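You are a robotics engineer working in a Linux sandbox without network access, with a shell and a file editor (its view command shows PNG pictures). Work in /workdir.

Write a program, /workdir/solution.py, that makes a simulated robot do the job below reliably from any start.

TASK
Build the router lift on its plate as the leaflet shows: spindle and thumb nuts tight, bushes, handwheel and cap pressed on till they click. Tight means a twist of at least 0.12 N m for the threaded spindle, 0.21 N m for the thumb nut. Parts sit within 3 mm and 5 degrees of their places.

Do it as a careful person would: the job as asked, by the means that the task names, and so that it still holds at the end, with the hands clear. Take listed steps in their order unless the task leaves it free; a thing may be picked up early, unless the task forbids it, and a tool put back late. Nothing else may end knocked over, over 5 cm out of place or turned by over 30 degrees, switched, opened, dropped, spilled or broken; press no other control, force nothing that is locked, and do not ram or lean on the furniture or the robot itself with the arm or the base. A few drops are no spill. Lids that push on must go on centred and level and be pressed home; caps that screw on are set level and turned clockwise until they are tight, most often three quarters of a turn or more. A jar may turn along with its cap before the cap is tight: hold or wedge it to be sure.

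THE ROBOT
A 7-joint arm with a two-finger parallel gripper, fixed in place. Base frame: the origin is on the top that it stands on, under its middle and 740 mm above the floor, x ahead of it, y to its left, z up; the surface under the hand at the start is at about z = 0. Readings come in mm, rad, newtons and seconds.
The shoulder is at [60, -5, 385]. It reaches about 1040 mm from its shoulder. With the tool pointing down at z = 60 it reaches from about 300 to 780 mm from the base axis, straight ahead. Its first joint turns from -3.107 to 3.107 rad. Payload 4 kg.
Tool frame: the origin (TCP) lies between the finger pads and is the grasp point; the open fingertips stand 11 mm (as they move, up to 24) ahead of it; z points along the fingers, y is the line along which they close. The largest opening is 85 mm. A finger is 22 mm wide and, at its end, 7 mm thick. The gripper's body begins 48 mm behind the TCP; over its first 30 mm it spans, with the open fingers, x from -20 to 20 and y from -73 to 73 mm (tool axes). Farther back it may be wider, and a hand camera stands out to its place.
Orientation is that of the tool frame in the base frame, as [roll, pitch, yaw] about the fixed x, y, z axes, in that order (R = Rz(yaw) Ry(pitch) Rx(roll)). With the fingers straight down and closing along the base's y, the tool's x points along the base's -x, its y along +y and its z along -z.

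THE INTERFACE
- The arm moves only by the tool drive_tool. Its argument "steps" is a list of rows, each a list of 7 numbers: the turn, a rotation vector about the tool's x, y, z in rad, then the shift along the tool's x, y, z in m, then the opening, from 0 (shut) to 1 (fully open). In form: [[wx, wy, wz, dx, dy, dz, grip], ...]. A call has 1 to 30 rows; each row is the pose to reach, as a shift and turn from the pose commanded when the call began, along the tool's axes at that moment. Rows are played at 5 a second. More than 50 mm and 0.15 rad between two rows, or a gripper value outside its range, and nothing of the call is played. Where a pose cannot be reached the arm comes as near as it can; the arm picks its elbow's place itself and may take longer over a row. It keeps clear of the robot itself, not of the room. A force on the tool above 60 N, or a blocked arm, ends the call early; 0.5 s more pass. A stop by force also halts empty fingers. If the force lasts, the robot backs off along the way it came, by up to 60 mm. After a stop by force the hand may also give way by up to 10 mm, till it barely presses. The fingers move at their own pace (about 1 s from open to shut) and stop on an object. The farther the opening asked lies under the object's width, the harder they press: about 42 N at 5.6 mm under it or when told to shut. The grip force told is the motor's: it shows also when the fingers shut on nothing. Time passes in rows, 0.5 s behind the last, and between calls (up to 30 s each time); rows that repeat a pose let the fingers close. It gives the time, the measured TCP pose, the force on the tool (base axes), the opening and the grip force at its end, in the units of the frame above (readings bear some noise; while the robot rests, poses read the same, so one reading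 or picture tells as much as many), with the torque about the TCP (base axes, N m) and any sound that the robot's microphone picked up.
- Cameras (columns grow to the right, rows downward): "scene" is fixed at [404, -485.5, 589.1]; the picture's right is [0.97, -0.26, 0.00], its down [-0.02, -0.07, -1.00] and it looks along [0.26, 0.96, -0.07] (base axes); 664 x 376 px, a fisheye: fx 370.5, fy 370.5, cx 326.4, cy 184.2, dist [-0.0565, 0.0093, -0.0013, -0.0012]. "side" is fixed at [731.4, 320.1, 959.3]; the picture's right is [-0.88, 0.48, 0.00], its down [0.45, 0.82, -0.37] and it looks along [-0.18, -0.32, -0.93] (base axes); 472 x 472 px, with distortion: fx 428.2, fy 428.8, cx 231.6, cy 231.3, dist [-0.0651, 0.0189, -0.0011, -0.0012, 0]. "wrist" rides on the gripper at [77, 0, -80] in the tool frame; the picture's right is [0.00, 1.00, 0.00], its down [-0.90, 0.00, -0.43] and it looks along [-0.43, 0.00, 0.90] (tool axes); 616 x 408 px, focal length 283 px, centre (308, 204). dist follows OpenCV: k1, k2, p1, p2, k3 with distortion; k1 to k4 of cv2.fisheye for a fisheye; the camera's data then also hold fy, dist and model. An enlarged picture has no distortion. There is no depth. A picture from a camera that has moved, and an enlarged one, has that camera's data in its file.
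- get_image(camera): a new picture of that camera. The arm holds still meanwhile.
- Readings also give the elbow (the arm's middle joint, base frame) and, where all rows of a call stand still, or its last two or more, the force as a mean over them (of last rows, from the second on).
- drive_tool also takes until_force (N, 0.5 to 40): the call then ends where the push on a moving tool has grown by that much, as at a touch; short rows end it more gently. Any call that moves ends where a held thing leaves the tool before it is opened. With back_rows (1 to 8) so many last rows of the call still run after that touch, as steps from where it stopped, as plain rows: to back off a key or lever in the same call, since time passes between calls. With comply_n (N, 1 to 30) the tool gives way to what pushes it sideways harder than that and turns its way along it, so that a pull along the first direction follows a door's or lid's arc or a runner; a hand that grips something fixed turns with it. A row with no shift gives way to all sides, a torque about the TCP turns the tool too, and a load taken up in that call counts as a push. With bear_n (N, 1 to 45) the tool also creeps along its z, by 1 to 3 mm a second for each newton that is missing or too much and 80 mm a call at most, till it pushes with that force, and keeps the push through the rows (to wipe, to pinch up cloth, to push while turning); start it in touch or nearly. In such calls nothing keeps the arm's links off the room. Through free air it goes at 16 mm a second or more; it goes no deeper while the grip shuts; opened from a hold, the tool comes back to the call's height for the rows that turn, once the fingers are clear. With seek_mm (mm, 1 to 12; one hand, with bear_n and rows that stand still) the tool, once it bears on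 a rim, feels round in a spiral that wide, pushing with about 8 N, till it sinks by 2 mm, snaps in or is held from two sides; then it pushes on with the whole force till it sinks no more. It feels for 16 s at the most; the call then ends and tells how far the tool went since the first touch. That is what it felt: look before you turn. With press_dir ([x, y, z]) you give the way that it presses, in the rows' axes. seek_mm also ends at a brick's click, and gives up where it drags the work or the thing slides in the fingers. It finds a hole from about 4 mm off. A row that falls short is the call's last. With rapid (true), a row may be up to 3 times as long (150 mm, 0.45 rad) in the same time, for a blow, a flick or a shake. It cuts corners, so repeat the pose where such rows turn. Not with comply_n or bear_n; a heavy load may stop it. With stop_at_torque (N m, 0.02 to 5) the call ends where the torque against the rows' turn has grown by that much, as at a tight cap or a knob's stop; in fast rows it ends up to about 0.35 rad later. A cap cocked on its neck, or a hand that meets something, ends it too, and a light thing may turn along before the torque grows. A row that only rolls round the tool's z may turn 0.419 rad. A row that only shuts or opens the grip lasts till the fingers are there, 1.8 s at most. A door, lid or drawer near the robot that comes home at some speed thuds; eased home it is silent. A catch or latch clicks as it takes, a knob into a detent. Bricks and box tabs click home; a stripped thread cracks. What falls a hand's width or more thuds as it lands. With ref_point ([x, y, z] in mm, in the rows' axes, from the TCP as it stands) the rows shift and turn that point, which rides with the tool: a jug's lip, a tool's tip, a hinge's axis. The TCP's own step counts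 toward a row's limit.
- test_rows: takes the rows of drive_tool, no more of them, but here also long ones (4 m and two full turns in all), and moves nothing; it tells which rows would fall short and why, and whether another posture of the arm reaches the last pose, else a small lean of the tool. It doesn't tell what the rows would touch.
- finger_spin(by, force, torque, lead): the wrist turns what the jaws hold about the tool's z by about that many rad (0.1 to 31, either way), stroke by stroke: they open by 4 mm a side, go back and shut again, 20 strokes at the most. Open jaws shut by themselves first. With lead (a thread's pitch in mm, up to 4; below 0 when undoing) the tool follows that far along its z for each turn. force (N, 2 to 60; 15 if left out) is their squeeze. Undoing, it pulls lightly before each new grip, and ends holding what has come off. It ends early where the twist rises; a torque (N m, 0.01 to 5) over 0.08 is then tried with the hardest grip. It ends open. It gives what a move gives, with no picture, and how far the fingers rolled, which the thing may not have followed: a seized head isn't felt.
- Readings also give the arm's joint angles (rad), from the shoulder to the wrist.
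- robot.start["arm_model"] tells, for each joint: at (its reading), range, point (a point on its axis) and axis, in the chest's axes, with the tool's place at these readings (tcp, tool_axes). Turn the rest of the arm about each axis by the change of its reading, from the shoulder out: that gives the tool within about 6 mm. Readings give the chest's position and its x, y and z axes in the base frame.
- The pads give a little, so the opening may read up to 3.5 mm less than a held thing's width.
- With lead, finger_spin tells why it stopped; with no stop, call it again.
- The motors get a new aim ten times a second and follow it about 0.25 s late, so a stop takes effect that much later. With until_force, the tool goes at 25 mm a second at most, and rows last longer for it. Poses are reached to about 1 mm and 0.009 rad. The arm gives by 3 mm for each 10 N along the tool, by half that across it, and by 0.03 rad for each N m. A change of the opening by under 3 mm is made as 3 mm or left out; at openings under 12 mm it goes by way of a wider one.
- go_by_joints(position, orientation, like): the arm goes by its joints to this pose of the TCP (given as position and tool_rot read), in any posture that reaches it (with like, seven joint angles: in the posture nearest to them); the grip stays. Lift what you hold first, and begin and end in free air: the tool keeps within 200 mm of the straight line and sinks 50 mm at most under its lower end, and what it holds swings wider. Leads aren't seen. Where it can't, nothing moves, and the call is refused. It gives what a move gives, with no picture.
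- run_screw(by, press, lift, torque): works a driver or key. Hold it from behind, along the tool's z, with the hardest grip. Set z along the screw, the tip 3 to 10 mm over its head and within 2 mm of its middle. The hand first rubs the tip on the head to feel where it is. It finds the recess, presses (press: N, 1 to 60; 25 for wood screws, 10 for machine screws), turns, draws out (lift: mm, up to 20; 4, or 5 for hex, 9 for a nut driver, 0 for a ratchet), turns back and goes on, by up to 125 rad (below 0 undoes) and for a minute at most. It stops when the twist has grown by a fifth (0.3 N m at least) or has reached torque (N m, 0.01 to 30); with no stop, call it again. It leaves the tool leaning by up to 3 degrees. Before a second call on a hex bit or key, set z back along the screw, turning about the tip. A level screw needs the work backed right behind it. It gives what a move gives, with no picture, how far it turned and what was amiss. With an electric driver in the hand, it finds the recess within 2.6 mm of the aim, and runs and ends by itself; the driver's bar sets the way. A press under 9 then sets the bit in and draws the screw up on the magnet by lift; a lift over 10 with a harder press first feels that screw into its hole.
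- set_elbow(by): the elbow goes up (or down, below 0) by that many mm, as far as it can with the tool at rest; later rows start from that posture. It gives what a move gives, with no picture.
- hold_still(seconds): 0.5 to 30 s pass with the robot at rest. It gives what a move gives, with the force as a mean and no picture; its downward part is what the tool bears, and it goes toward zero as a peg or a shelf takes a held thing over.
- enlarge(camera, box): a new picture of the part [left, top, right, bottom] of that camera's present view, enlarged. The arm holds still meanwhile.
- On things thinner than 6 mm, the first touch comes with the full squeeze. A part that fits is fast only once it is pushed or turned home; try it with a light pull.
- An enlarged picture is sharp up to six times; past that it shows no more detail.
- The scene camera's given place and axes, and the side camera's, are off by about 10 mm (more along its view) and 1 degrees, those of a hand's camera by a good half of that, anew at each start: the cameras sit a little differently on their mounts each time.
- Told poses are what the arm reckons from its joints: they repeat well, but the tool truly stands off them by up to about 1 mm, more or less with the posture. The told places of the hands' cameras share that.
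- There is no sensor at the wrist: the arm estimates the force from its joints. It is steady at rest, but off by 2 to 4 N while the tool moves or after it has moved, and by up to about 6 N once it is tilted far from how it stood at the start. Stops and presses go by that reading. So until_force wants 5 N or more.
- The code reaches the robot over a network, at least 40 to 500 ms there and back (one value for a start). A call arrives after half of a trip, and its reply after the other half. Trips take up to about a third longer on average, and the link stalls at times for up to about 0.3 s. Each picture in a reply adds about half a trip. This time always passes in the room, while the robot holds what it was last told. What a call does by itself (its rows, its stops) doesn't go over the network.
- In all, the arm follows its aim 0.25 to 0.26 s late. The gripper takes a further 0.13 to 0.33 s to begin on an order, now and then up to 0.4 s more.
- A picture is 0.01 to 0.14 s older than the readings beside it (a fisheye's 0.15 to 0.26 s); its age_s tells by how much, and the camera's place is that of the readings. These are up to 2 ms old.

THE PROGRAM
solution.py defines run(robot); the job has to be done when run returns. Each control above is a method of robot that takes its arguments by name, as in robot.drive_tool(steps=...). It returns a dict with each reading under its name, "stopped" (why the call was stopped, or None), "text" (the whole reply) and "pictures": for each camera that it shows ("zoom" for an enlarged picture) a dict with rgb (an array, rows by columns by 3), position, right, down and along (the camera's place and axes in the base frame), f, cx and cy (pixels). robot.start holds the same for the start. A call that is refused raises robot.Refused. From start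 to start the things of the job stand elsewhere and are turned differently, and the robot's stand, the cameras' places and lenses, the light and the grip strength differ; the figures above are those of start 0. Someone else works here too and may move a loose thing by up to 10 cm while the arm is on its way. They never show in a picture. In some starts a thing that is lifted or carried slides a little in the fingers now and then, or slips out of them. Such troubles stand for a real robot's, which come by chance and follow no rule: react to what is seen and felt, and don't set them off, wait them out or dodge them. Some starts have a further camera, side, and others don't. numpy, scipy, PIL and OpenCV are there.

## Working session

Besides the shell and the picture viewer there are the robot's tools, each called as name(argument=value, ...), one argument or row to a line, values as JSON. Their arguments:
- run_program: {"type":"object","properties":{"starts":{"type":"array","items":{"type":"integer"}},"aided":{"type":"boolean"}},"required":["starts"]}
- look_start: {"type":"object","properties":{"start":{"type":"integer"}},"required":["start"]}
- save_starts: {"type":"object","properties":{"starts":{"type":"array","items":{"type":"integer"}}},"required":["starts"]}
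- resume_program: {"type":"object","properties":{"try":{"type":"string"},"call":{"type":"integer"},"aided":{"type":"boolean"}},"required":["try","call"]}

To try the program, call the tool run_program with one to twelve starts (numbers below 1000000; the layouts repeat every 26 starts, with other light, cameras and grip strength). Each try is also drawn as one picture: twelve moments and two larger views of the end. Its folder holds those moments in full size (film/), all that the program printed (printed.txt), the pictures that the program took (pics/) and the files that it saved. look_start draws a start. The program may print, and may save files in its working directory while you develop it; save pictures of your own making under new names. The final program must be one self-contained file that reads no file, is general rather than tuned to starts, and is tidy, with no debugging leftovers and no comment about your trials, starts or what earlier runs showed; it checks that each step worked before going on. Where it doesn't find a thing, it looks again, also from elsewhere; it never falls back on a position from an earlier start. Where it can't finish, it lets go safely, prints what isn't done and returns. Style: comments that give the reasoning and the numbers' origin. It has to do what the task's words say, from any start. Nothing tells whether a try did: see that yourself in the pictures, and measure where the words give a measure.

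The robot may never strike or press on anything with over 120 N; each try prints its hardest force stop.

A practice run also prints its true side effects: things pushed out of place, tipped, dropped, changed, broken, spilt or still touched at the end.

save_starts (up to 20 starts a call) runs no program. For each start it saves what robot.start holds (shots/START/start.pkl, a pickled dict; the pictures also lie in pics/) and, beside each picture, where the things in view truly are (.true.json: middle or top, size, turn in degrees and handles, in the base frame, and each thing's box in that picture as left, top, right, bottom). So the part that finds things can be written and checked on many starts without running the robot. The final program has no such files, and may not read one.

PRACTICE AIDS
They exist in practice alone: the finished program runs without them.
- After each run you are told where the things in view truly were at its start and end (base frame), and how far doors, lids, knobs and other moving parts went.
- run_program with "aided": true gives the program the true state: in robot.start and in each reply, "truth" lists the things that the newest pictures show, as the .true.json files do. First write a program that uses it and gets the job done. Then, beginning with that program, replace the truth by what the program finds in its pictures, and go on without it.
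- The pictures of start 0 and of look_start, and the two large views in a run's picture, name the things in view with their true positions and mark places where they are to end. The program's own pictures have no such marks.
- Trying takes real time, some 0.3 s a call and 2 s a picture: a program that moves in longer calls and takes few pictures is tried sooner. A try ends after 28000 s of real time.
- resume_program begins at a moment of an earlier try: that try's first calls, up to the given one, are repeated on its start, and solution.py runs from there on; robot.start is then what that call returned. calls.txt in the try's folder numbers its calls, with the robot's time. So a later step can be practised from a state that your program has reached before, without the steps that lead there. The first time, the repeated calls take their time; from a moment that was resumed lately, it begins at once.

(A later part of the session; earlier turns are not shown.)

View /workdir/tmp/m.png

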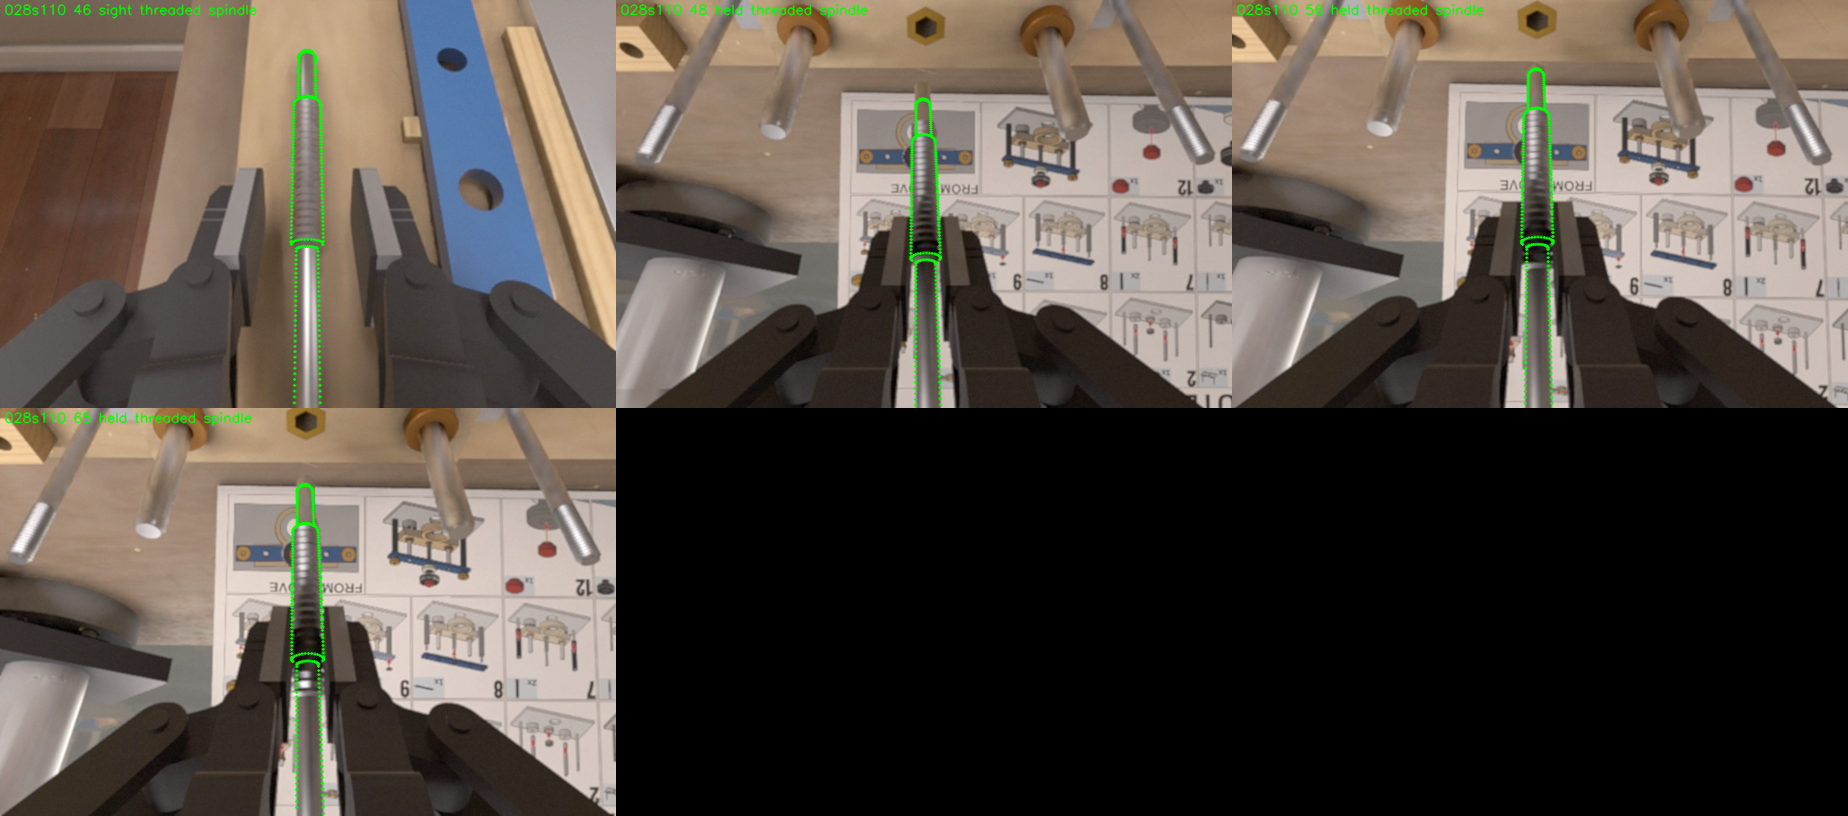

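```bash
cd /workdir/dev; wc -l p*.py; cat p1_base.py
```

```text
  277 p1_base.py
  325 p2_vision.py
   77 p3_plate.py
  126 p4_parts.py
  916 p5_job.py
   16 p6_run.py
 1737 total
"""Builds the router lift on its plate, step by step as the leaflet shows.

All seeing is done with the hand camera, by fitting the outlines of the known parts to the edges in
its pictures. The plate is found first and serves to calibrate the camera. Then each part is sighted,
taken, seen again in the fingers, felt into its place, pressed or screwed home, and checked by a look
from the side. A part that has slipped or been moved is looked for anew, and stood up if it has fallen.
"""
import re
from collections import namedtuple
from contextlib import suppress
from copy import copy
from functools import cache
from itertools import compress, islice, product
from operator import itemgetter

import cv2
import numpy as np
from scipy.optimize import least_squares
from scipy.spatial.transform import Rotation

first = itemgetter(0)
UP = np.array([0.0, 0.0, 1.0])

# ---------------------------------------------------------------- poses (4 x 4, mm and rad)


def frame(position=(0, 0, 0), turn=(0, 0, 0)):
    """A pose from a position and a rotation vector or matrix."""
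    pose = np.eye(4)
    turn = np.asarray(turn, float)
    pose[:3, :3] = turn if turn.ndim == 2 else Rotation.from_rotvec(turn).as_matrix()
    pose[:3, 3] = position
    return pose


def shift(x=0.0, y=0.0, z=0.0):
    return frame((x, y, z))


def spin(angle):
    return frame(turn=(0, 0, angle))


def inverse(pose):
    return frame(-pose[:3, :3].T @ pose[:3, 3], pose[:3, :3].T)


def apply(pose, points):
    return np.asarray(points, float) @ pose[:3, :3].T + pose[:3, 3]


def turn_of(pose):
    return Rotation.from_matrix(pose[:3, :3]).as_rotvec()


def heading(pose):
    """The direction of a pose's x axis, seen from above."""
    return np.arctan2(pose[1, 0], pose[0, 0])


def slant(pose):
    """The angle between a pose's z axis and the vertical."""
    return np.arccos(min(1.0, abs(pose[2, 2])))


def level(angle):
    """The level unit vector with this heading."""
    return np.array([np.cos(angle), np.sin(angle), 0.0])


def wrap(angle):
    return (angle + np.pi) % (2 * np.pi) - np.pi


def between(start, end, share):
    """The pose that lies this share of the straight way from one pose to another."""
    step = inverse(start) @ end
    return start @ frame(step[:3, 3] * share, turn_of(step) * share)


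def tool_down(position, yaw, lean=0.0):
    """Fingers down and the camera towards `yaw`; they lean about their closing line,
    the tips going towards the camera's side for lean > 0."""
    return shift(*position) @ spin(yaw) @ frame(turn=(np.pi, 0, 0)) @ frame(turn=(0, lean, 0))


def lean_of(tool):
    return np.arcsin(tool[2, 0])


def at_height(pose, z):
    return shift(z=z - pose[2, 3]) @ pose


# ---------------------------------------------------------------- the arm

FULL_OPENING = 85.0
# The hand camera in the tool frame, as told: columns right, down, along; pitched by 25.5 degrees.
TOLD_MOUNT = frame((77, 0, -79.5)) @ frame(turn=(0, np.radians(-25.5), 0)) @ spin(np.pi / 2)
SHOULDER = np.array([60.0, 0.0, 385.0])
# From the arm's model: the wrist lies 310 mm behind the TCP. Upper arm and forearm hold it 262 to
# 715 mm from the shoulder while the elbow stays 0.1 rad and more off its limits.
WRIST, UPPER_ARM, FOREARM, NEAREST, FARTHEST = 310.0, 421.0, 314.0, 262.0, 715.0
# At this height of the TCP the hand is well above the leaflet, and the camera sees the whole board.
HIGH = 430.0


class Trouble(Exception):
    """A step did not work out."""


def fingertip(opening):
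    """How far the tips stand ahead of the TCP. They swing on 57 mm links: 11 mm ahead when
    open, 24 mm when shut."""
    return np.sqrt(57.15 ** 2 - (opening / 2 - 5.5) ** 2) - 32.6


def stretch(pose):
    """How far the wrist is from the shoulder."""
    return np.linalg.norm(apply(pose, (0, 0, -WRIST)) - SHOULDER)


def outward(point):
    """The heading from the shoulder to a point."""
    return np.arctan2(point[1] - SHOULDER[1], point[0] - SHOULDER[0])


def plain_joints(pose):
    """The joint angles for a tool's pose in the plain posture: elbow up, straight over the line
    from shoulder to wrist. There the arm sweeps least of the room."""
    wrist, length = apply(pose, (0, 0, -WRIST)), np.clip(stretch(pose), NEAREST, FARTHEST)
    bend = np.arccos((length ** 2 - UPPER_ARM ** 2 - FOREARM ** 2) / (2 * UPPER_ARM * FOREARM))
    pitch = np.arccos((wrist - SHOULDER)[2] / stretch(pose)) - np.arcsin(np.sin(bend) * FOREARM / length)
    rest = inverse(spin(outward(wrist)) @ frame(turn=(0, pitch + bend, 0))) @ pose @ spin(np.pi)
    twist = wrap(2 * np.arctan2(rest[1, 2], rest[0, 2])) / 2
    nod = np.arctan2(rest[:3, 2] @ level(twist), rest[2, 2])
    roll = heading(inverse(spin(twist) @ frame(turn=(0, nod, 0))) @ rest)
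    return np.array([outward(wrist), pitch, 0, bend, -twist, nod, -roll])


def reachable(pose):
    """Whether the plain posture gets there, 0.1 rad off the ends of the last two joints (2.04, 3.05)."""
    return NEAREST <= stretch(pose) <= FARTHEST and (abs(plain_joints(pose)[5:]) < (1.94, 2.95)).all()


def within_reach(pose):
    """The pose, raised or drawn towards the shoulder as far as need be."""
    while stretch(pose) < NEAREST:
        pose = shift(z=3) @ pose
    while stretch(pose) > FARTHEST:
        pose = shift(*-3 * level(outward(pose[:, 3]))) @ pose
    return pose


def overhead(pose):
    """High above a pose, with the fingers straight down."""
    return within_reach(tool_down((*pose[:2, 3], HIGH), heading(pose)))


class Arm:
    """Moves the tool through absolute poses. drive_tool counts from the pose last commanded,
    which is not told, so that pose is tracked as `aim`."""

    def __init__(self, robot):
        self.robot = robot
        self.opening, self.mount = FULL_OPENING, TOLD_MOUNT
        self.clicked = self.dropped = False
        self.whole_picture = robot.get_image(camera="wrist")["pictures"]["wrist"]
        self.take(robot.start)
        self.aim = self.pose

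    def take(self, reply):
        """Keeps a reply's readings, and whether it tells of a click or of a lost part."""
        self.reply = reply
        self.pose = frame(reply["position"], Rotation.from_euler("xyz", reply["tool_rot"]).as_matrix())
        self.width, self.joints = reply["grip_width"], reply["joint angles"]
        self.clicked |= bool(re.search("heard:.*(snap|click)", reply["text"]))
        self.dropped |= "left the tool" in reply["text"]
        return reply

    def call(self, name, **arguments):
        """Any control that moves the arm by itself; the aim is then where the tool stands."""
        try:
            reply = self.take(getattr(self.robot, name)(**arguments))
        except self.robot.Refused as refusal:
            raise Trouble(f"{name} was refused: {refusal}") from None
        self.aim = self.pose
        return reply

    def play(self, poses, **options):
        """Plays poses as rows, 30 to a call. Tells whether a touch that was asked for ended them."""
        grip = float(np.clip(self.opening / FULL_OPENING, 0, 1))
        for begin in range(0, len(poses), 30):
            path = [self.aim] + poses[begin:begin + 30]
            steps = [inverse(self.aim) @ pose for pose in path[1:]]
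            rows = [[*turn_of(step).tolist(), *(step[:3, 3] / 1000).tolist(), grip] for step in steps]
            reply = self.call("drive_tool", steps=rows, **options)
            stopped = reply["stopped"] or ("out of reach" if "out of reach" in reply["text"] else None)
            if not stopped:
                self.aim = self.pose if "bear_n" in options else path[-1]
            elif "until_force" in options and "force" in stopped:
                # After a touch the commanded pose lies on the rows' line, as far along as the tool got.
                passed = [between(a, b, share) for a, b in zip(path, path[1:]) for share in np.linspace(0, 1, 21)]
                self.aim = min(passed, key=lambda pose: np.linalg.norm(pose[:3, 3] - self.pose[:3, 3]))
                return True
            else:
                raise Trouble(f"the arm stopped: {stopped}")
        return False

    def rows(self, goals, step):
        """Poses along straight lines through the goals, at most `step` mm and 0.12 rad apart.
        The last is repeated, so that the arm comes to rest."""
        poses, last = [], self.aim
        for goal in goals:
            way = inverse(last) @ goal
            count = int(np.ceil(max(np.linalg.norm(way[:3, 3]) / step, np.linalg.norm(turn_of(way)) / 0.12, 1)))
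            poses += [between(last, goal, (k + 1) / count) for k in range(count)]
            last = goal
        return poses + [last]

    def move(self, *goals, step=40.0):
        """A move through free air."""
        self.play(self.rows(goals, step))
        # Readings scatter by 0.3 mm: a difference of that size corrects the tracked aim only by half.
        small = np.linalg.norm(self.aim[:3, 3] - self.pose[:3, 3]) < 1
        self.aim = between(self.aim, self.pose, 0.5 if small else 1)

    def feel(self, goal, step, force=7.0):
        """A move that ends at a touch. Tells whether there was one."""
        return self.play(self.rows([goal], step), until_force=force)

    def bear(self, goal):
        """A level move on which the tool bears straight down with 10 N."""
        self.play(self.rows([self.aim, goal], 8), bear_n=10, press_dir=(-self.aim[2, :3]).tolist())

    def seek(self):
        """Bears down on a rim and feels round for the hole."""
        still = [0.0] * 6 + [self.opening / FULL_OPENING]
        self.call("drive_tool", steps=[still] * 2, bear_n=10, seek_mm=4, press_dir=(-self.aim[2, :3]).tolist())

    def set_opening(self, opening):
        self.opening = min(opening, FULL_OPENING)
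        self.play([self.aim] * 2)

    def go_plainly(self, goal):
        """Goes by the joints to the plain posture. The way is not straight, so this is for high up."""
        reply = self.call("go_by_joints", position=goal[:3, 3].tolist(), like=plain_joints(goal).tolist(),
                          orientation=Rotation.from_matrix(goal[:3, :3]).as_euler("xyz").tolist())
        if reply["stopped"]:
            raise Trouble(f"the arm stopped: {reply['stopped']}")

    def survey(self):
        """All that the hand camera sees, twice enlarged and put together from four pictures."""
        height, width = (size // 2 for size in self.whole_picture["rgb"].shape[:2])
        tiles = [self.robot.enlarge(camera="wrist", box=[x, y, x + width, y + height])["pictures"]["zoom"]
                 for y in (0, height) for x in (0, width)]
        upper, lower = (stitched(left["rgb"], right["rgb"], 1) for left, right in (tiles[:2], tiles[2:]))
        return View({**tiles[0], "rgb": stitched(upper, lower, 0)}, self.mount)

    def look(self, points=None, margin=8.0):
        """A picture from the hand camera, enlarged round these points (base frame) if given."""
        if points is None:
            picture = self.robot.get_image(camera="wrist")["pictures"]["wrist"]
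        else:
            whole = self.whole_picture
            height, width = whole["rgb"].shape[:2]
            seen = apply(inverse(self.pose @ self.mount), points)
            depth = np.maximum(seen[:, 2:], 20)
            pixels = seen[:, :2] / depth * whole["f"] + (whole["cx"], whole["cy"])
            low = (pixels - margin * whole["f"] / depth).min(0)
            high = (pixels + margin * whole["f"] / depth).max(0)
            # Past six times an enlargement shows nothing new.
            size = np.array([width, height]) * np.clip(max((high - low) / (width, height)), 1 / 6, 0.99)
            corner = np.clip((low + high - size) / 2, 0, (width, height) - size)
            box = [int(v) for v in (*corner, *(corner + size))]
            picture = self.robot.enlarge(camera="wrist", box=box)["pictures"]["zoom"]
        return View(picture, self.mount)
```

```bash
cd /workdir/dev; sed -n 1,420p p5_job.py
```

```text
# ---------------------------------------------------------------- the leaflet's steps
# kit: where the kit's board keeps the part (plate frame); it is looked for there first.
# x, seat: its place. guide, mouth: what it goes onto or into, and the height of that thing's top.
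# rest: the height of its foot when the hand has put it on. What is left is done by its weight,
# by pressing with the fingertips opened so wide (press), or by screwing (thread).

Step = namedtuple("Step", "part kit x seat guide mouth rest press thread", defaults=(None, None))
# The torque asked for is 1.4 times the least that counts as tight, as the wrist tells it only roughly.
Thread = namedtuple("Thread", "pitch least")

STEPS = [
    Step(BEARING, (-180, -110, 0), 0, 18.5, CUP, 22, 18.2),
    Step(ROD, (195, 40, 0), -ROD_X, 10, BOSS, 30, 10),
    Step(ROD, (255, 40, 0), ROD_X, 10, BOSS, 30, 10),
    Step(BUFFER, (-250, -110, 0), -ROD_X, 30, ROD, 128, 62),
    Step(BUFFER, (-320, -110, 0), ROD_X, 30, ROD, 128, 62),
    Step(CARRIAGE, (-265, 35, 0), 0, 38, ROD, 128, 38.3),
    Step(BUSH, (-250, -180, 0), -ROD_X, 40, ROD, 128, 43, press=18),
    Step(BUSH, (-320, -180, 0), ROD_X, 40, ROD, 128, 43, press=18),
    Step(SPINDLE, (315, 40, 0), 0, 20, CARRIAGE, 60, 32.3, thread=Thread(3.0, 0.12)),
    Step(TUBE, (195, -30, 0), -STUD_X, 10, STUD, 140, 10),
    Step(TUBE, (255, -30, 0), STUD_X, 10, STUD, 140, 10),
    Step(BRIDGE, (0, -150, 8), 0, 118, STUD, 140, 118.3),
    Step(COLLAR, (-180, -170, 0), 0, 118, SPINDLE, 165, 118.3),
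    Step(WASHER, (195, -95, 12), -STUD_X, 128.8, STUD, 140, 132),
    Step(WASHER, (255, -95, 12), STUD_X, 128.8, STUD, 140, 132),
    Step(SCALE, (190, -170, 0), 0, 137, SPINDLE, 165, 136.8),
    Step(NUT, (325, -95, 0), -STUD_X, 131, STUD, 140, 138.2, thread=Thread(1.25, 0.21)),
    Step(NUT, (325, -30, 0), STUD_X, 131, STUD, 140, 138.2, thread=Thread(1.25, 0.21)),
    Step(WHEEL, (265, -170, 0), 0, 146.4, SPINDLE, 165, 147.5, press=26),
    Step(CAP, (340, -170, 0), 0, 177.7, WHEEL, 181.4, 178, press=0),
]
# A bare spot on the board, where a part that has fallen over is stood up again.
SPARE = (0, -215, 0)


# ---------------------------------------------------------------- room for the hand

# The board and what is fixed on it, as the outlines of their tops: the plate, the strips round it,
# the bridge's rests, the rods' holder and the pegs.
FITTINGS = [rectangle(-390, 390, -245, 75, 0), rectangle(-125, 125, -100, 35, PLATE_TOP),
            rectangle(-88, 88, -115, 50, 8), rectangle(-140, 140, -80, 15, 8),
            rectangle(-37, -27, -172, -128, 8), rectangle(27, 37, -172, -128, 8), rectangle(177, 333, 22, 58, 25)]
PEGS = {BEARING: (3.5, 10), BUFFER: (5.5, 8), BUSH: (5.8, 20), TUBE: (4, 33), COLLAR: (3.5, 12), WASHER: (7, 12),
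        SCALE: (3.5, 8), NUT: (3.5, 10)}
FITTINGS += [circle(*PEGS[step.part], *step.kit[:2]) for step in STEPS if step.part in PEGS]
# The leaflet stands behind the board and leans back by 30 degrees. Its frame is at its foot.
LEAFLET_HALF, LEAFLET_TOP, LEAFLET_SLOPE = 213.0, 295.0, 0.58
LEAFLET = join([line((-LEAFLET_HALF, 0, 0), (LEAFLET_HALF, 0, 0), 2)]
               + [line((x, 0, 0), (x, 70 * LEAFLET_SLOPE, 70), 2) for x in (-LEAFLET_HALF, LEAFLET_HALF)])
LEAFLET_SLICES = [rectangle(-LEAFLET_HALF, LEAFLET_HALF, z * LEAFLET_SLOPE, 190, z + 5)
                  for z in np.arange(0, LEAFLET_TOP, 5)]
# The most that the tool may lean close over the board: forwards its body comes down on it,
# backwards the camera does. Together they make a quarter turn.
LEAN_FORWARDS, LEAN_BACK = 0.95, -0.63
PAD_HALF = 11.0


def leaflet_in(view, plate):
    """The leaflet's pose in a survey. The board's own edge, which would pass for it, is ruled out."""
    attitudes = [spin(heading(plate) + turn) for turn in np.arange(-0.3, 0.3, 0.006)]
    found = scan(view, LEAFLET, attitudes, apply(plate, (0, 150, -BOARD_Z)), 220, 2.0, 200)
    return max(found, key=lambda one: (apply(inverse(plate), one[1][:3, 3])[1] > 90, one[0]))[1]


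class Relief:
    """How high things stand within 320 mm of a point. The hand comes straight down, so whatever
    overhangs counts as solid. Each of the solids is given by points, and is convex from above."""

    CELL, COUNT = 1.25, 512

    def __init__(self, centre, solids):
        self.corner = centre[:2] - self.CELL * self.COUNT / 2
        self.heights = np.zeros((self.COUNT, self.COUNT), np.float32)
        for points in sorted(solids, key=lambda points: points[:, 2].max()):
            cv2.fillConvexPoly(self.heights, cv2.convexHull(self.cells(points)), points[:, 2].max())
        self.levels = np.unique(self.heights)
        # For each level, how far it is to a higher place; below 0 inside one.
        gaps = [np.subtract(*(cv2.distanceTransform(np.uint8(mask), cv2.DIST_L2, 5) for mask in (free, ~free)))
                for free in (self.heights <= z for z in (-1, *self.levels))]
        self.gaps = (np.clip(gaps, -80, 80) - 0.5).astype(np.float16) * self.CELL

    def cells(self, points):
        return np.round((points[..., :2] - self.corner) / self.CELL).astype(np.int32)

    def floors(self, points):
        """The heights found under these points."""
        column, row = self.cells(points).T
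        return np.unique(self.heights[row, column])

    def room(self, balls, way=(0, 0, 0)):
        """The least level gap that these balls (x, y, z, radius) keep, if they are shifted so."""
        centres, radii = balls[:, :3] + way, balls[:, 3]
        column, row = self.cells(centres).clip(0, self.COUNT - 1).T
        return float((self.gaps[np.searchsorted(self.levels, centres[:, 2] - radii), row, column] - radii).min())


def as_balls(points, radius=0.0):
    return np.c_[points, np.full(len(points), radius)]


@cache
def gripper_points(opening):
    """Points on the outside of fingers, links, body and camera (tool frame), as told and as seen."""
    tip, half = fingertip(opening), opening / 2
    # A finger's sections: z, half its width, and its outside.
    sections = np.array([(-90, 22, 70), (-64, 20, max(half + 31, 66)), (tip - 46, 20, half + 31),
                         (tip - 36, 14, half + 22), (tip - 19, 14, half + 14), (tip - 16, PAD_HALF, half + 8),
                         (tip, PAD_HALF, half + 7)])
    # The wrist, the camera with its bracket, and the box on the side opposite to it.
    outlines = [circle(43, -80), circle(43, -110), rectangle(45, 105, -25, 25, -62), rectangle(30, 85, -45, 45, -150),
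                rectangle(-61, -20, -22, 22, -84), rectangle(-61, -20, -22, 22, -105)]
    for z in np.arange(tip, -90, -5):
        x, y = (np.interp(z, sections[:, 0], column) for column in sections.T[1:])
        outlines += [rectangle(-x, x, side * half * (z > -60), side * y, z) for side in (-1, 1)]
    return join(outlines).points


def arm_balls(tool, opening):
    """The hand at a pose as points, with the wrist and forearm as a chain of balls."""
    azimuth, pitch = plain_joints(tool)[:2]
    elbow = SHOULDER + UPPER_ARM * (np.sin(pitch) * level(azimuth) + np.cos(pitch) * UP)
    neck, wrist = apply(tool, [(0, 0, -175), (0, 0, -WRIST)])
    chain = np.vstack([np.linspace(neck, wrist, 6), np.linspace(wrist, elbow, 10)])
    return np.vstack([as_balls(apply(tool, gripper_points(opening))), as_balls(chain, 50)])


# ---------------------------------------------------------------- grasps

# room: the gap that the hand keeps; opening: how wide the fingers come down;
# pose: the part's, which way up it is taken to be.
Grasp = namedtuple("Grasp", "worth room tool opening pose")


def leans(best, step=0.05):
    """All leans, the nearest to the best one first."""
    return sorted(np.arange(LEAN_FORWARDS, LEAN_BACK, -step), key=lambda lean: abs(lean - best))


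def grasp(part, pose, tilt, floors):
    """The pose in which a tool that is turned as `tilt` has a part's band best on its pads, while
    its tips stay above the floors, which are planes given as (normal, height)."""
    band = apply(pose, [(*part.middle, z) for z in np.linspace(*part.band, 9)])
    x, z = np.meshgrid(np.arange(-12, 12.1, 0.25), np.arange(-12, 20, 0.1))
    tips = band.mean(0) + x[..., None] * tilt[:3, 0] + z[..., None] * tilt[:3, 2]
    on_pad = (band - tips[..., None, :]) @ tilt[:3, :3]
    # A round part is squeezed out at a pad's side, so it keeps twice as far from there as from its end.
    inset = np.minimum((PAD_HALF - abs(on_pad[..., 0])) / 2, -on_pad[..., 2])
    worth = np.minimum(inset, 5.5).mean(-1) - 0.001 * z
    for normal, height in floors:
        worth -= 100 * np.maximum(height + PAD_HALF * abs(tilt[:3, 0] @ normal) - tips @ normal, 0)
    best = tips.reshape(-1, 3)[worth.argmax()]
    return frame(best - fingertip(part.width) * tilt[:3, 2], tilt[:3, :3])


def tips_height(tool, opening):
    """The height of the fingertips' lowest corner."""
    return apply(tool, (0, 0, fingertip(opening)))[2] - PAD_HALF * abs(tool[2, 0])


def band_floor(part, pose):
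    """The plane, as (normal, height), that the fingertips must stay above to put the part in."""
    return pose[:3, 2], apply(pose, (0, 0, part.deepest)) @ pose[:3, 2]


def tilt_of(pose):
    """Like slant, but upside down is half a turn."""
    return np.arccos(np.clip(pose[2, 2], -1, 1))


def centre_of(part, pose):
    return apply(pose, (*part.middle, part.height / 2))


def flipped(part, pose):
    return pose @ shift(z=part.height) @ frame(turn=(0, np.pi, 0))


def top_of(part, pose):
    """The point over a part's centre that is as high as the part."""
    return np.r_[centre_of(part, pose)[:2], apply(pose, part.hull)[:, 2].max()]


def lowest(part, pose):
    return apply(pose, part.hull)[:, 2].min()


def candidates(view, part, pixel, floor, span):
    """Poses of a part on a floor, within `span` of what shows at a pixel, as (score, pose), the best first."""
    found, depth = [], min(part.radius, part.height / 2)
    for poses in part.attitudes():
        plane = floor + top_of(part, poses[0])[2] - lowest(part, poses[0]) - depth
        centred = [shift(*(depth * UP - top_of(part, pose))) @ pose for pose in poses]
        if plane < view.camera[2, 3] - 100:      # higher up it would touch the fingers
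            found += scan(view, part, centred, view.on_plane(pixel, plane), span, 1.5 if is_long(part) else 1.0, 2)
    return sorted(found, key=first, reverse=True)


def is_long(part):
    return part.radius + part.height > 80


def upright_lean(hold):
    """The tool's lean at which a part stands upright that has this pose in the tool's frame."""
    return np.arctan2(hold[0, 2], -hold[2, 2])


def goes_in(part, lean):
    """Whether a part can be put in at this lean. Low on the lift, leaning back brings the camera
    down on it; but a long part is held high up, and can't be stood on the board to be taken anew."""
    return (LEAN_BACK - 0.15 if part.height > 100 else -0.35) < lean < 0.8


def setting_down(upright):
    """How a part that stands upright at this lean is best set on the board: its tilt there, in
    whole quarter turns, and the tool's lean. From 0.15 rad off it drops into that attitude by itself."""
    tilt = next(tilt for tilt in np.array([0, 1, -1, 2]) * np.pi / 2
                if LEAN_BACK - 0.15 < wrap(upright + tilt) <= LEAN_FORWARDS)
    return tilt, max(wrap(upright + tilt), LEAN_BACK)


# ---------------------------------------------------------------- the hand: moving and looking


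class Hand:
    """Finds, takes and sets down the part of one step after another."""

    def __init__(self, arm, plate):
        self.arm, self.plate = arm, plate
        self.board, self.along = plate[2, 3], heading(plate)
        self.front = self.along - np.pi / 2
        self.hold = None          # the held part's pose in the tool frame

    def begin(self, number):
        """Turns to a step: earlier parts are in their places, later ones in the kit."""
        self.step = STEPS[number]
        self.part, self.place = self.step.part, self.on_plate(self.step.x, 0, self.step.seat)
        self.kit = self.where = self.on_plate(*self.step.kit)
        self.others = [(step.part, self.on_plate(step.x, 0, step.seat)) for step in STEPS[:number]]
        self.others += [(step.part, self.on_plate(*step.kit)) for step in STEPS[number + 1:]]
        self.others += [(thing, self.on_plate(side * x)) for thing, x in ((CUP, 0), (BOSS, ROD_X), (STUD, STUD_X))
                        for side in (-1, 1)]
        self.lift_top = max(step.seat + step.part.height for step in STEPS[:number + 1])
        self.skyline = self.board + max(SPINDLE.height, self.lift_top)
        self.arm.clicked = self.tight = False
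        self.failed = []          # grasps that did not get hold of it
        self.before = self.survey()
        self.leaflet = leaflet_in(self.before, self.plate)
        note("leaflet", self.before, LEAFLET, self.leaflet)

    def relief(self, point):
        """What stands round a point, but for the part itself."""
        solids = [apply(pose, solid) for thing, pose in self.others for solid in thing.solids]
        solids += [apply(self.plate, top.points) for top in FITTINGS]
        return Relief(point, solids + [apply(self.leaflet, top.points) for top in LEAFLET_SLICES])

    def on_plate(self, x=0.0, y=0.0, z=0.0):
        return self.plate @ shift(x, y, z)

    def above(self, pose, hang=26):
        """Over a pose, so high that what hangs so far below the TCP passes over everything."""
        return within_reach(at_height(pose, max(pose[2, 3], self.skyline + 15 + hang)))

    def travel(self, goal, opening=None):
        """Up over everything, across, and down. The opening changes only once the fingers are up."""
        arm, hang = self.arm, 26
        if self.hold is not None:
            hang = max(hang, *(pose[2, 3] - lowest(self.part, pose @ self.hold) for pose in (arm.aim, goal)))
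        start, end = self.above(arm.aim, hang), self.above(goal, hang)
        # The first and last 30 mm go straight, even where the height has to give way to the reach.
        rise, fall = (within_reach(at_height(low, min(low[2, 3] + 30, high[2, 3])))
                      for low, high in ((arm.aim, start), (goal, end)))
        way = [rise, start]
        if opening is not None:
            if start[2, 3] > arm.aim[2, 3] + 10:
                arm.move(*way)
                way = []
            arm.opening = min(opening, FULL_OPENING)
        # Screwing and wide turns swing the elbow out, more and more, till it meets the room;
        # and the last joint can't go all the way round.
        swung = abs(arm.joints - plain_joints(arm.pose)).max() > 0.6
        turn = plain_joints(overhead(goal))[6] - plain_joints(overhead(start))[6]
        if abs(turn) > 2 or swung and self.hold is None:
            arm.move(*way, overhead(start), step=30)
            arm.go_plainly(overhead(goal))
            start, way = arm.aim, []
        way += [within_reach(between(start, end, k / 4)) for k in (1, 2, 3)]
        arm.move(*way, end, fall, goal, step=40 if self.hold is None else 30)

    def comes_down_on(self, tool, part=None):
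        """Whether the arm can come straight down to a pose from above, in one posture; and go
        up again with a part."""
        height = 0 if part is None else part.height
        poses = (tool, shift(z=height / 2 + 40) @ tool, self.above(tool, max(26, 0.8 * height)), overhead(tool))
        return all(reachable(pose) and abs(plain_joints(pose) - plain_joints(tool))[6] < 2 for pose in poses)

    def lookout(self, x=0.0):
        """The tool's pose from which the camera overlooks the board, its picture's long side along
        it. Straight over the row, the lift hides least."""
        tilt = tool_down((0, 0, 0), self.front, 0.4)
        return at_height(shift(*(self.on_plate(x)[:3, 3] - apply(tilt, self.arm.mount[:3, 3]))) @ tilt, HIGH)

    def survey(self, x=0.0):
        """A picture of the whole board, from over this place along it."""
        self.travel(within_reach(self.lookout(x)), FULL_OPENING)
        return self.arm.survey()

    def look_height(self, point):
        """Near the leaflet, the fingers stay above its top."""
        near_leaflet = apply(inverse(self.plate), point)[1] > 10
        return LEAFLET_TOP + 35 if near_leaflet else self.skyline + 42

    def go_above(self, point, height=None):
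        """Brings the camera over a point. A lean of 0.3 rad shows 100 mm on every side of it."""
        poses = []
        for lean in leans(0.3):
            tilt = tool_down((0, 0, 0), outward(point), lean)
            spot = point - apply(tilt, self.arm.mount[:3, 3])
            poses.append(at_height(shift(*spot) @ tilt, height or self.look_height(point)))
        usable = [pose for pose in poses if reachable(pose) and lean_of(pose) > 0.09]
        self.travel(usable[0] if usable else within_reach(poses[0]), FULL_OPENING)

    def go_beside(self, point, yaw):
        """Brings the camera to the side of a point that `yaw` points to, 33 degrees from overhead."""
        height = self.look_height(point + 150 * level(yaw))
        spot = point + (0.65 * (height + 80 - point[2]) - 77) * level(yaw)
        self.travel(within_reach(tool_down((*spot[:2], height), yaw)), FULL_OPENING)

    def fit_standing(self, view, thing, guess, span, views=()):
        """A thing whose height and tilt are known, within `span` of a guess, as (share, pose)."""
        turn = 0.03 if thing.is_bar else 0
        axes = shift(*centre_of(thing, guess))
        pose = sweep(view, thing, guess, (span, span, 0, 0, 0, turn), 0.5 if thing.is_bar else 0.3, axes)
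        pose = refine([view, *views], thing, pose, (2, 2, 0.3, 0, 0, turn), axes=axes)
        note("sight " + thing.name, view, thing, pose, view.share(thing, pose), (inverse(guess) @ pose)[:3, 3])
        return view.share(thing, pose), pose

    def look_at_top(self, thing, pose, margin):
        points = apply(pose, thing.hull)
        return self.arm.look(points[points[:, 2] > points[:, 2].max() - 40], margin)

    def sight(self, thing, guess, least=0.45):
        """The pose of a thing that stands within 6 mm of a guess, seen from above; else None."""
        self.go_above(apply(guess, (0, 0, thing.height)))
        self.top_view = self.look_at_top(thing, guess, 9)
        share, pose = self.fit_standing(self.top_view, thing, guess, 6)
        return pose if share > least else None

    def sightings(self, setbacks):
        """The ways to find the part, the quickest first. Each yields a pose or None."""
        part = self.part
        # A part that slips as it is lifted mostly falls back on its peg, but it may be cocked, so
        # it has to match well. Every second setback skips this, lest a false match repeat itself.
        if setbacks % 2 or not setbacks:
            if self.in_kit(self.where) or tilt_of(self.where) < 0.05:
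                yield self.sight(part, self.where, 0.7 if setbacks else 0.45)
            else:
                yield self.best_of([[self.where]], 1.35)
        view = self.survey()
        changes = [pixel for pixel in view.changes_since(self.before, self.board) if self.floors_at(view, pixel)]
        yield self.search(view, changes, 0.6)
        # Stronger edges nearby may have outdone the part's, so the plainest changes get a look each.
        for pixel in changes[:4]:
            yield self.search(view.patch(pixel), [pixel], 0.6, 1)
            if part is ROD:      # on its end it mirrors the board, and little but its top shows
                top = view.on_plane(pixel, self.board + ROD.height)
                pose = self.settled(scan(view, ROD, [shift(z=-ROD.height)], top, 25, 1.0, 1)[0][1])
                yield None if self.is_other(pose) else self.sight(ROD, pose, 0.7)
        yield self.sight(part, self.kit)
        yield self.sight(part, self.place, 0.7)
        # It was moved before this step, or is hidden from here. With no change to go by, both looks
        # must match well: straight edges alone make a lying rod match by 1.25.
        spots = [self.kit @ shift(x, y) for x, y in product((-55, 55), repeat=2)]
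        spots += [self.on_plate(x, -30) for x in (-100, 0, 100)]
        for x in (0, -220, 220):
            view = self.survey(x)
            yield self.search(view, [view.project(spot[:3, 3]) for spot in spots], 1.3 if is_long(part) else 1.15)

    def floors_at(self, view, pixel):
        """The heights on which a part may lie that shows at a pixel: the table, the board, or
        any level of the lift. None on the leaflet, or so far off the board that walls may be near."""
        spot = view.on_plane(pixel, 10)
        along, behind, _ = apply(inverse(self.leaflet), spot)
        x, y, _ = apply(inverse(self.plate), spot)
        if abs(along) < LEAFLET_HALF and behind > 25 or abs(x) > 450 or not -330 < y < 190 + 0.15 * x:
            return []
        floors = [self.board * (abs(x) < 390 and -245 < y < 75)]
        if abs(x) < 160 and -100 < y < 60:
            floors += list(self.board + np.arange(PLATE_TOP + 10, self.lift_top + 15, 30))
        return floors

    def search(self, view, pixels, least, count=3):
        """The part's pose, if it is at one of the `count` likeliest places near these pixels of
        a survey; else None."""
        pixels = [pixel for pixel in pixels if self.floors_at(view, pixel)][:7]
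        found = sorted((one for pixel in pixels for floor in self.floors_at(view, pixel)
                        for one in candidates(view, self.part, pixel, floor, 60)), key=first, reverse=True)
        note("search", view, self.part, found[0][1] if found else None, len(pixels), [score for score, _ in found[:3]])
        guesses, places = [pose for score, pose in found if score > 10 and not self.is_other(pose)], []
        while guesses and len(places) < count:
            pixels = view.project([centre_of(self.part, guess) for guess in guesses])
            near = np.linalg.norm(pixels - pixels[0], axis=1) < 25
            places.append(list(compress(guesses, near))[:3])
            guesses = list(compress(guesses, ~near))
        return self.best_of(places, least, view)

    def best_of(self, places, least, survey=None):
        """Looks closely at places, each given as guesses of the part's pose, till one matches
        beyond doubt. The best pose, if the shares of its two looks add up to `least`; else None.
        A match counts for less where the survey shows no change."""
        best = (least, None, None)
        for guesses in places:
            with suppress(Trouble):
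                shares, pose, view = self.inspect(guesses)
                shares *= min(survey.novelty(self.part, pose) / 0.85, 1) ** 2 if survey else 1
                best = best if self.is_other(pose) else max(best, (shares, pose, view), key=first)
            if best[1] is not None and best[0] > (1.35 if is_long(self.part) else 1.1):
                break
```

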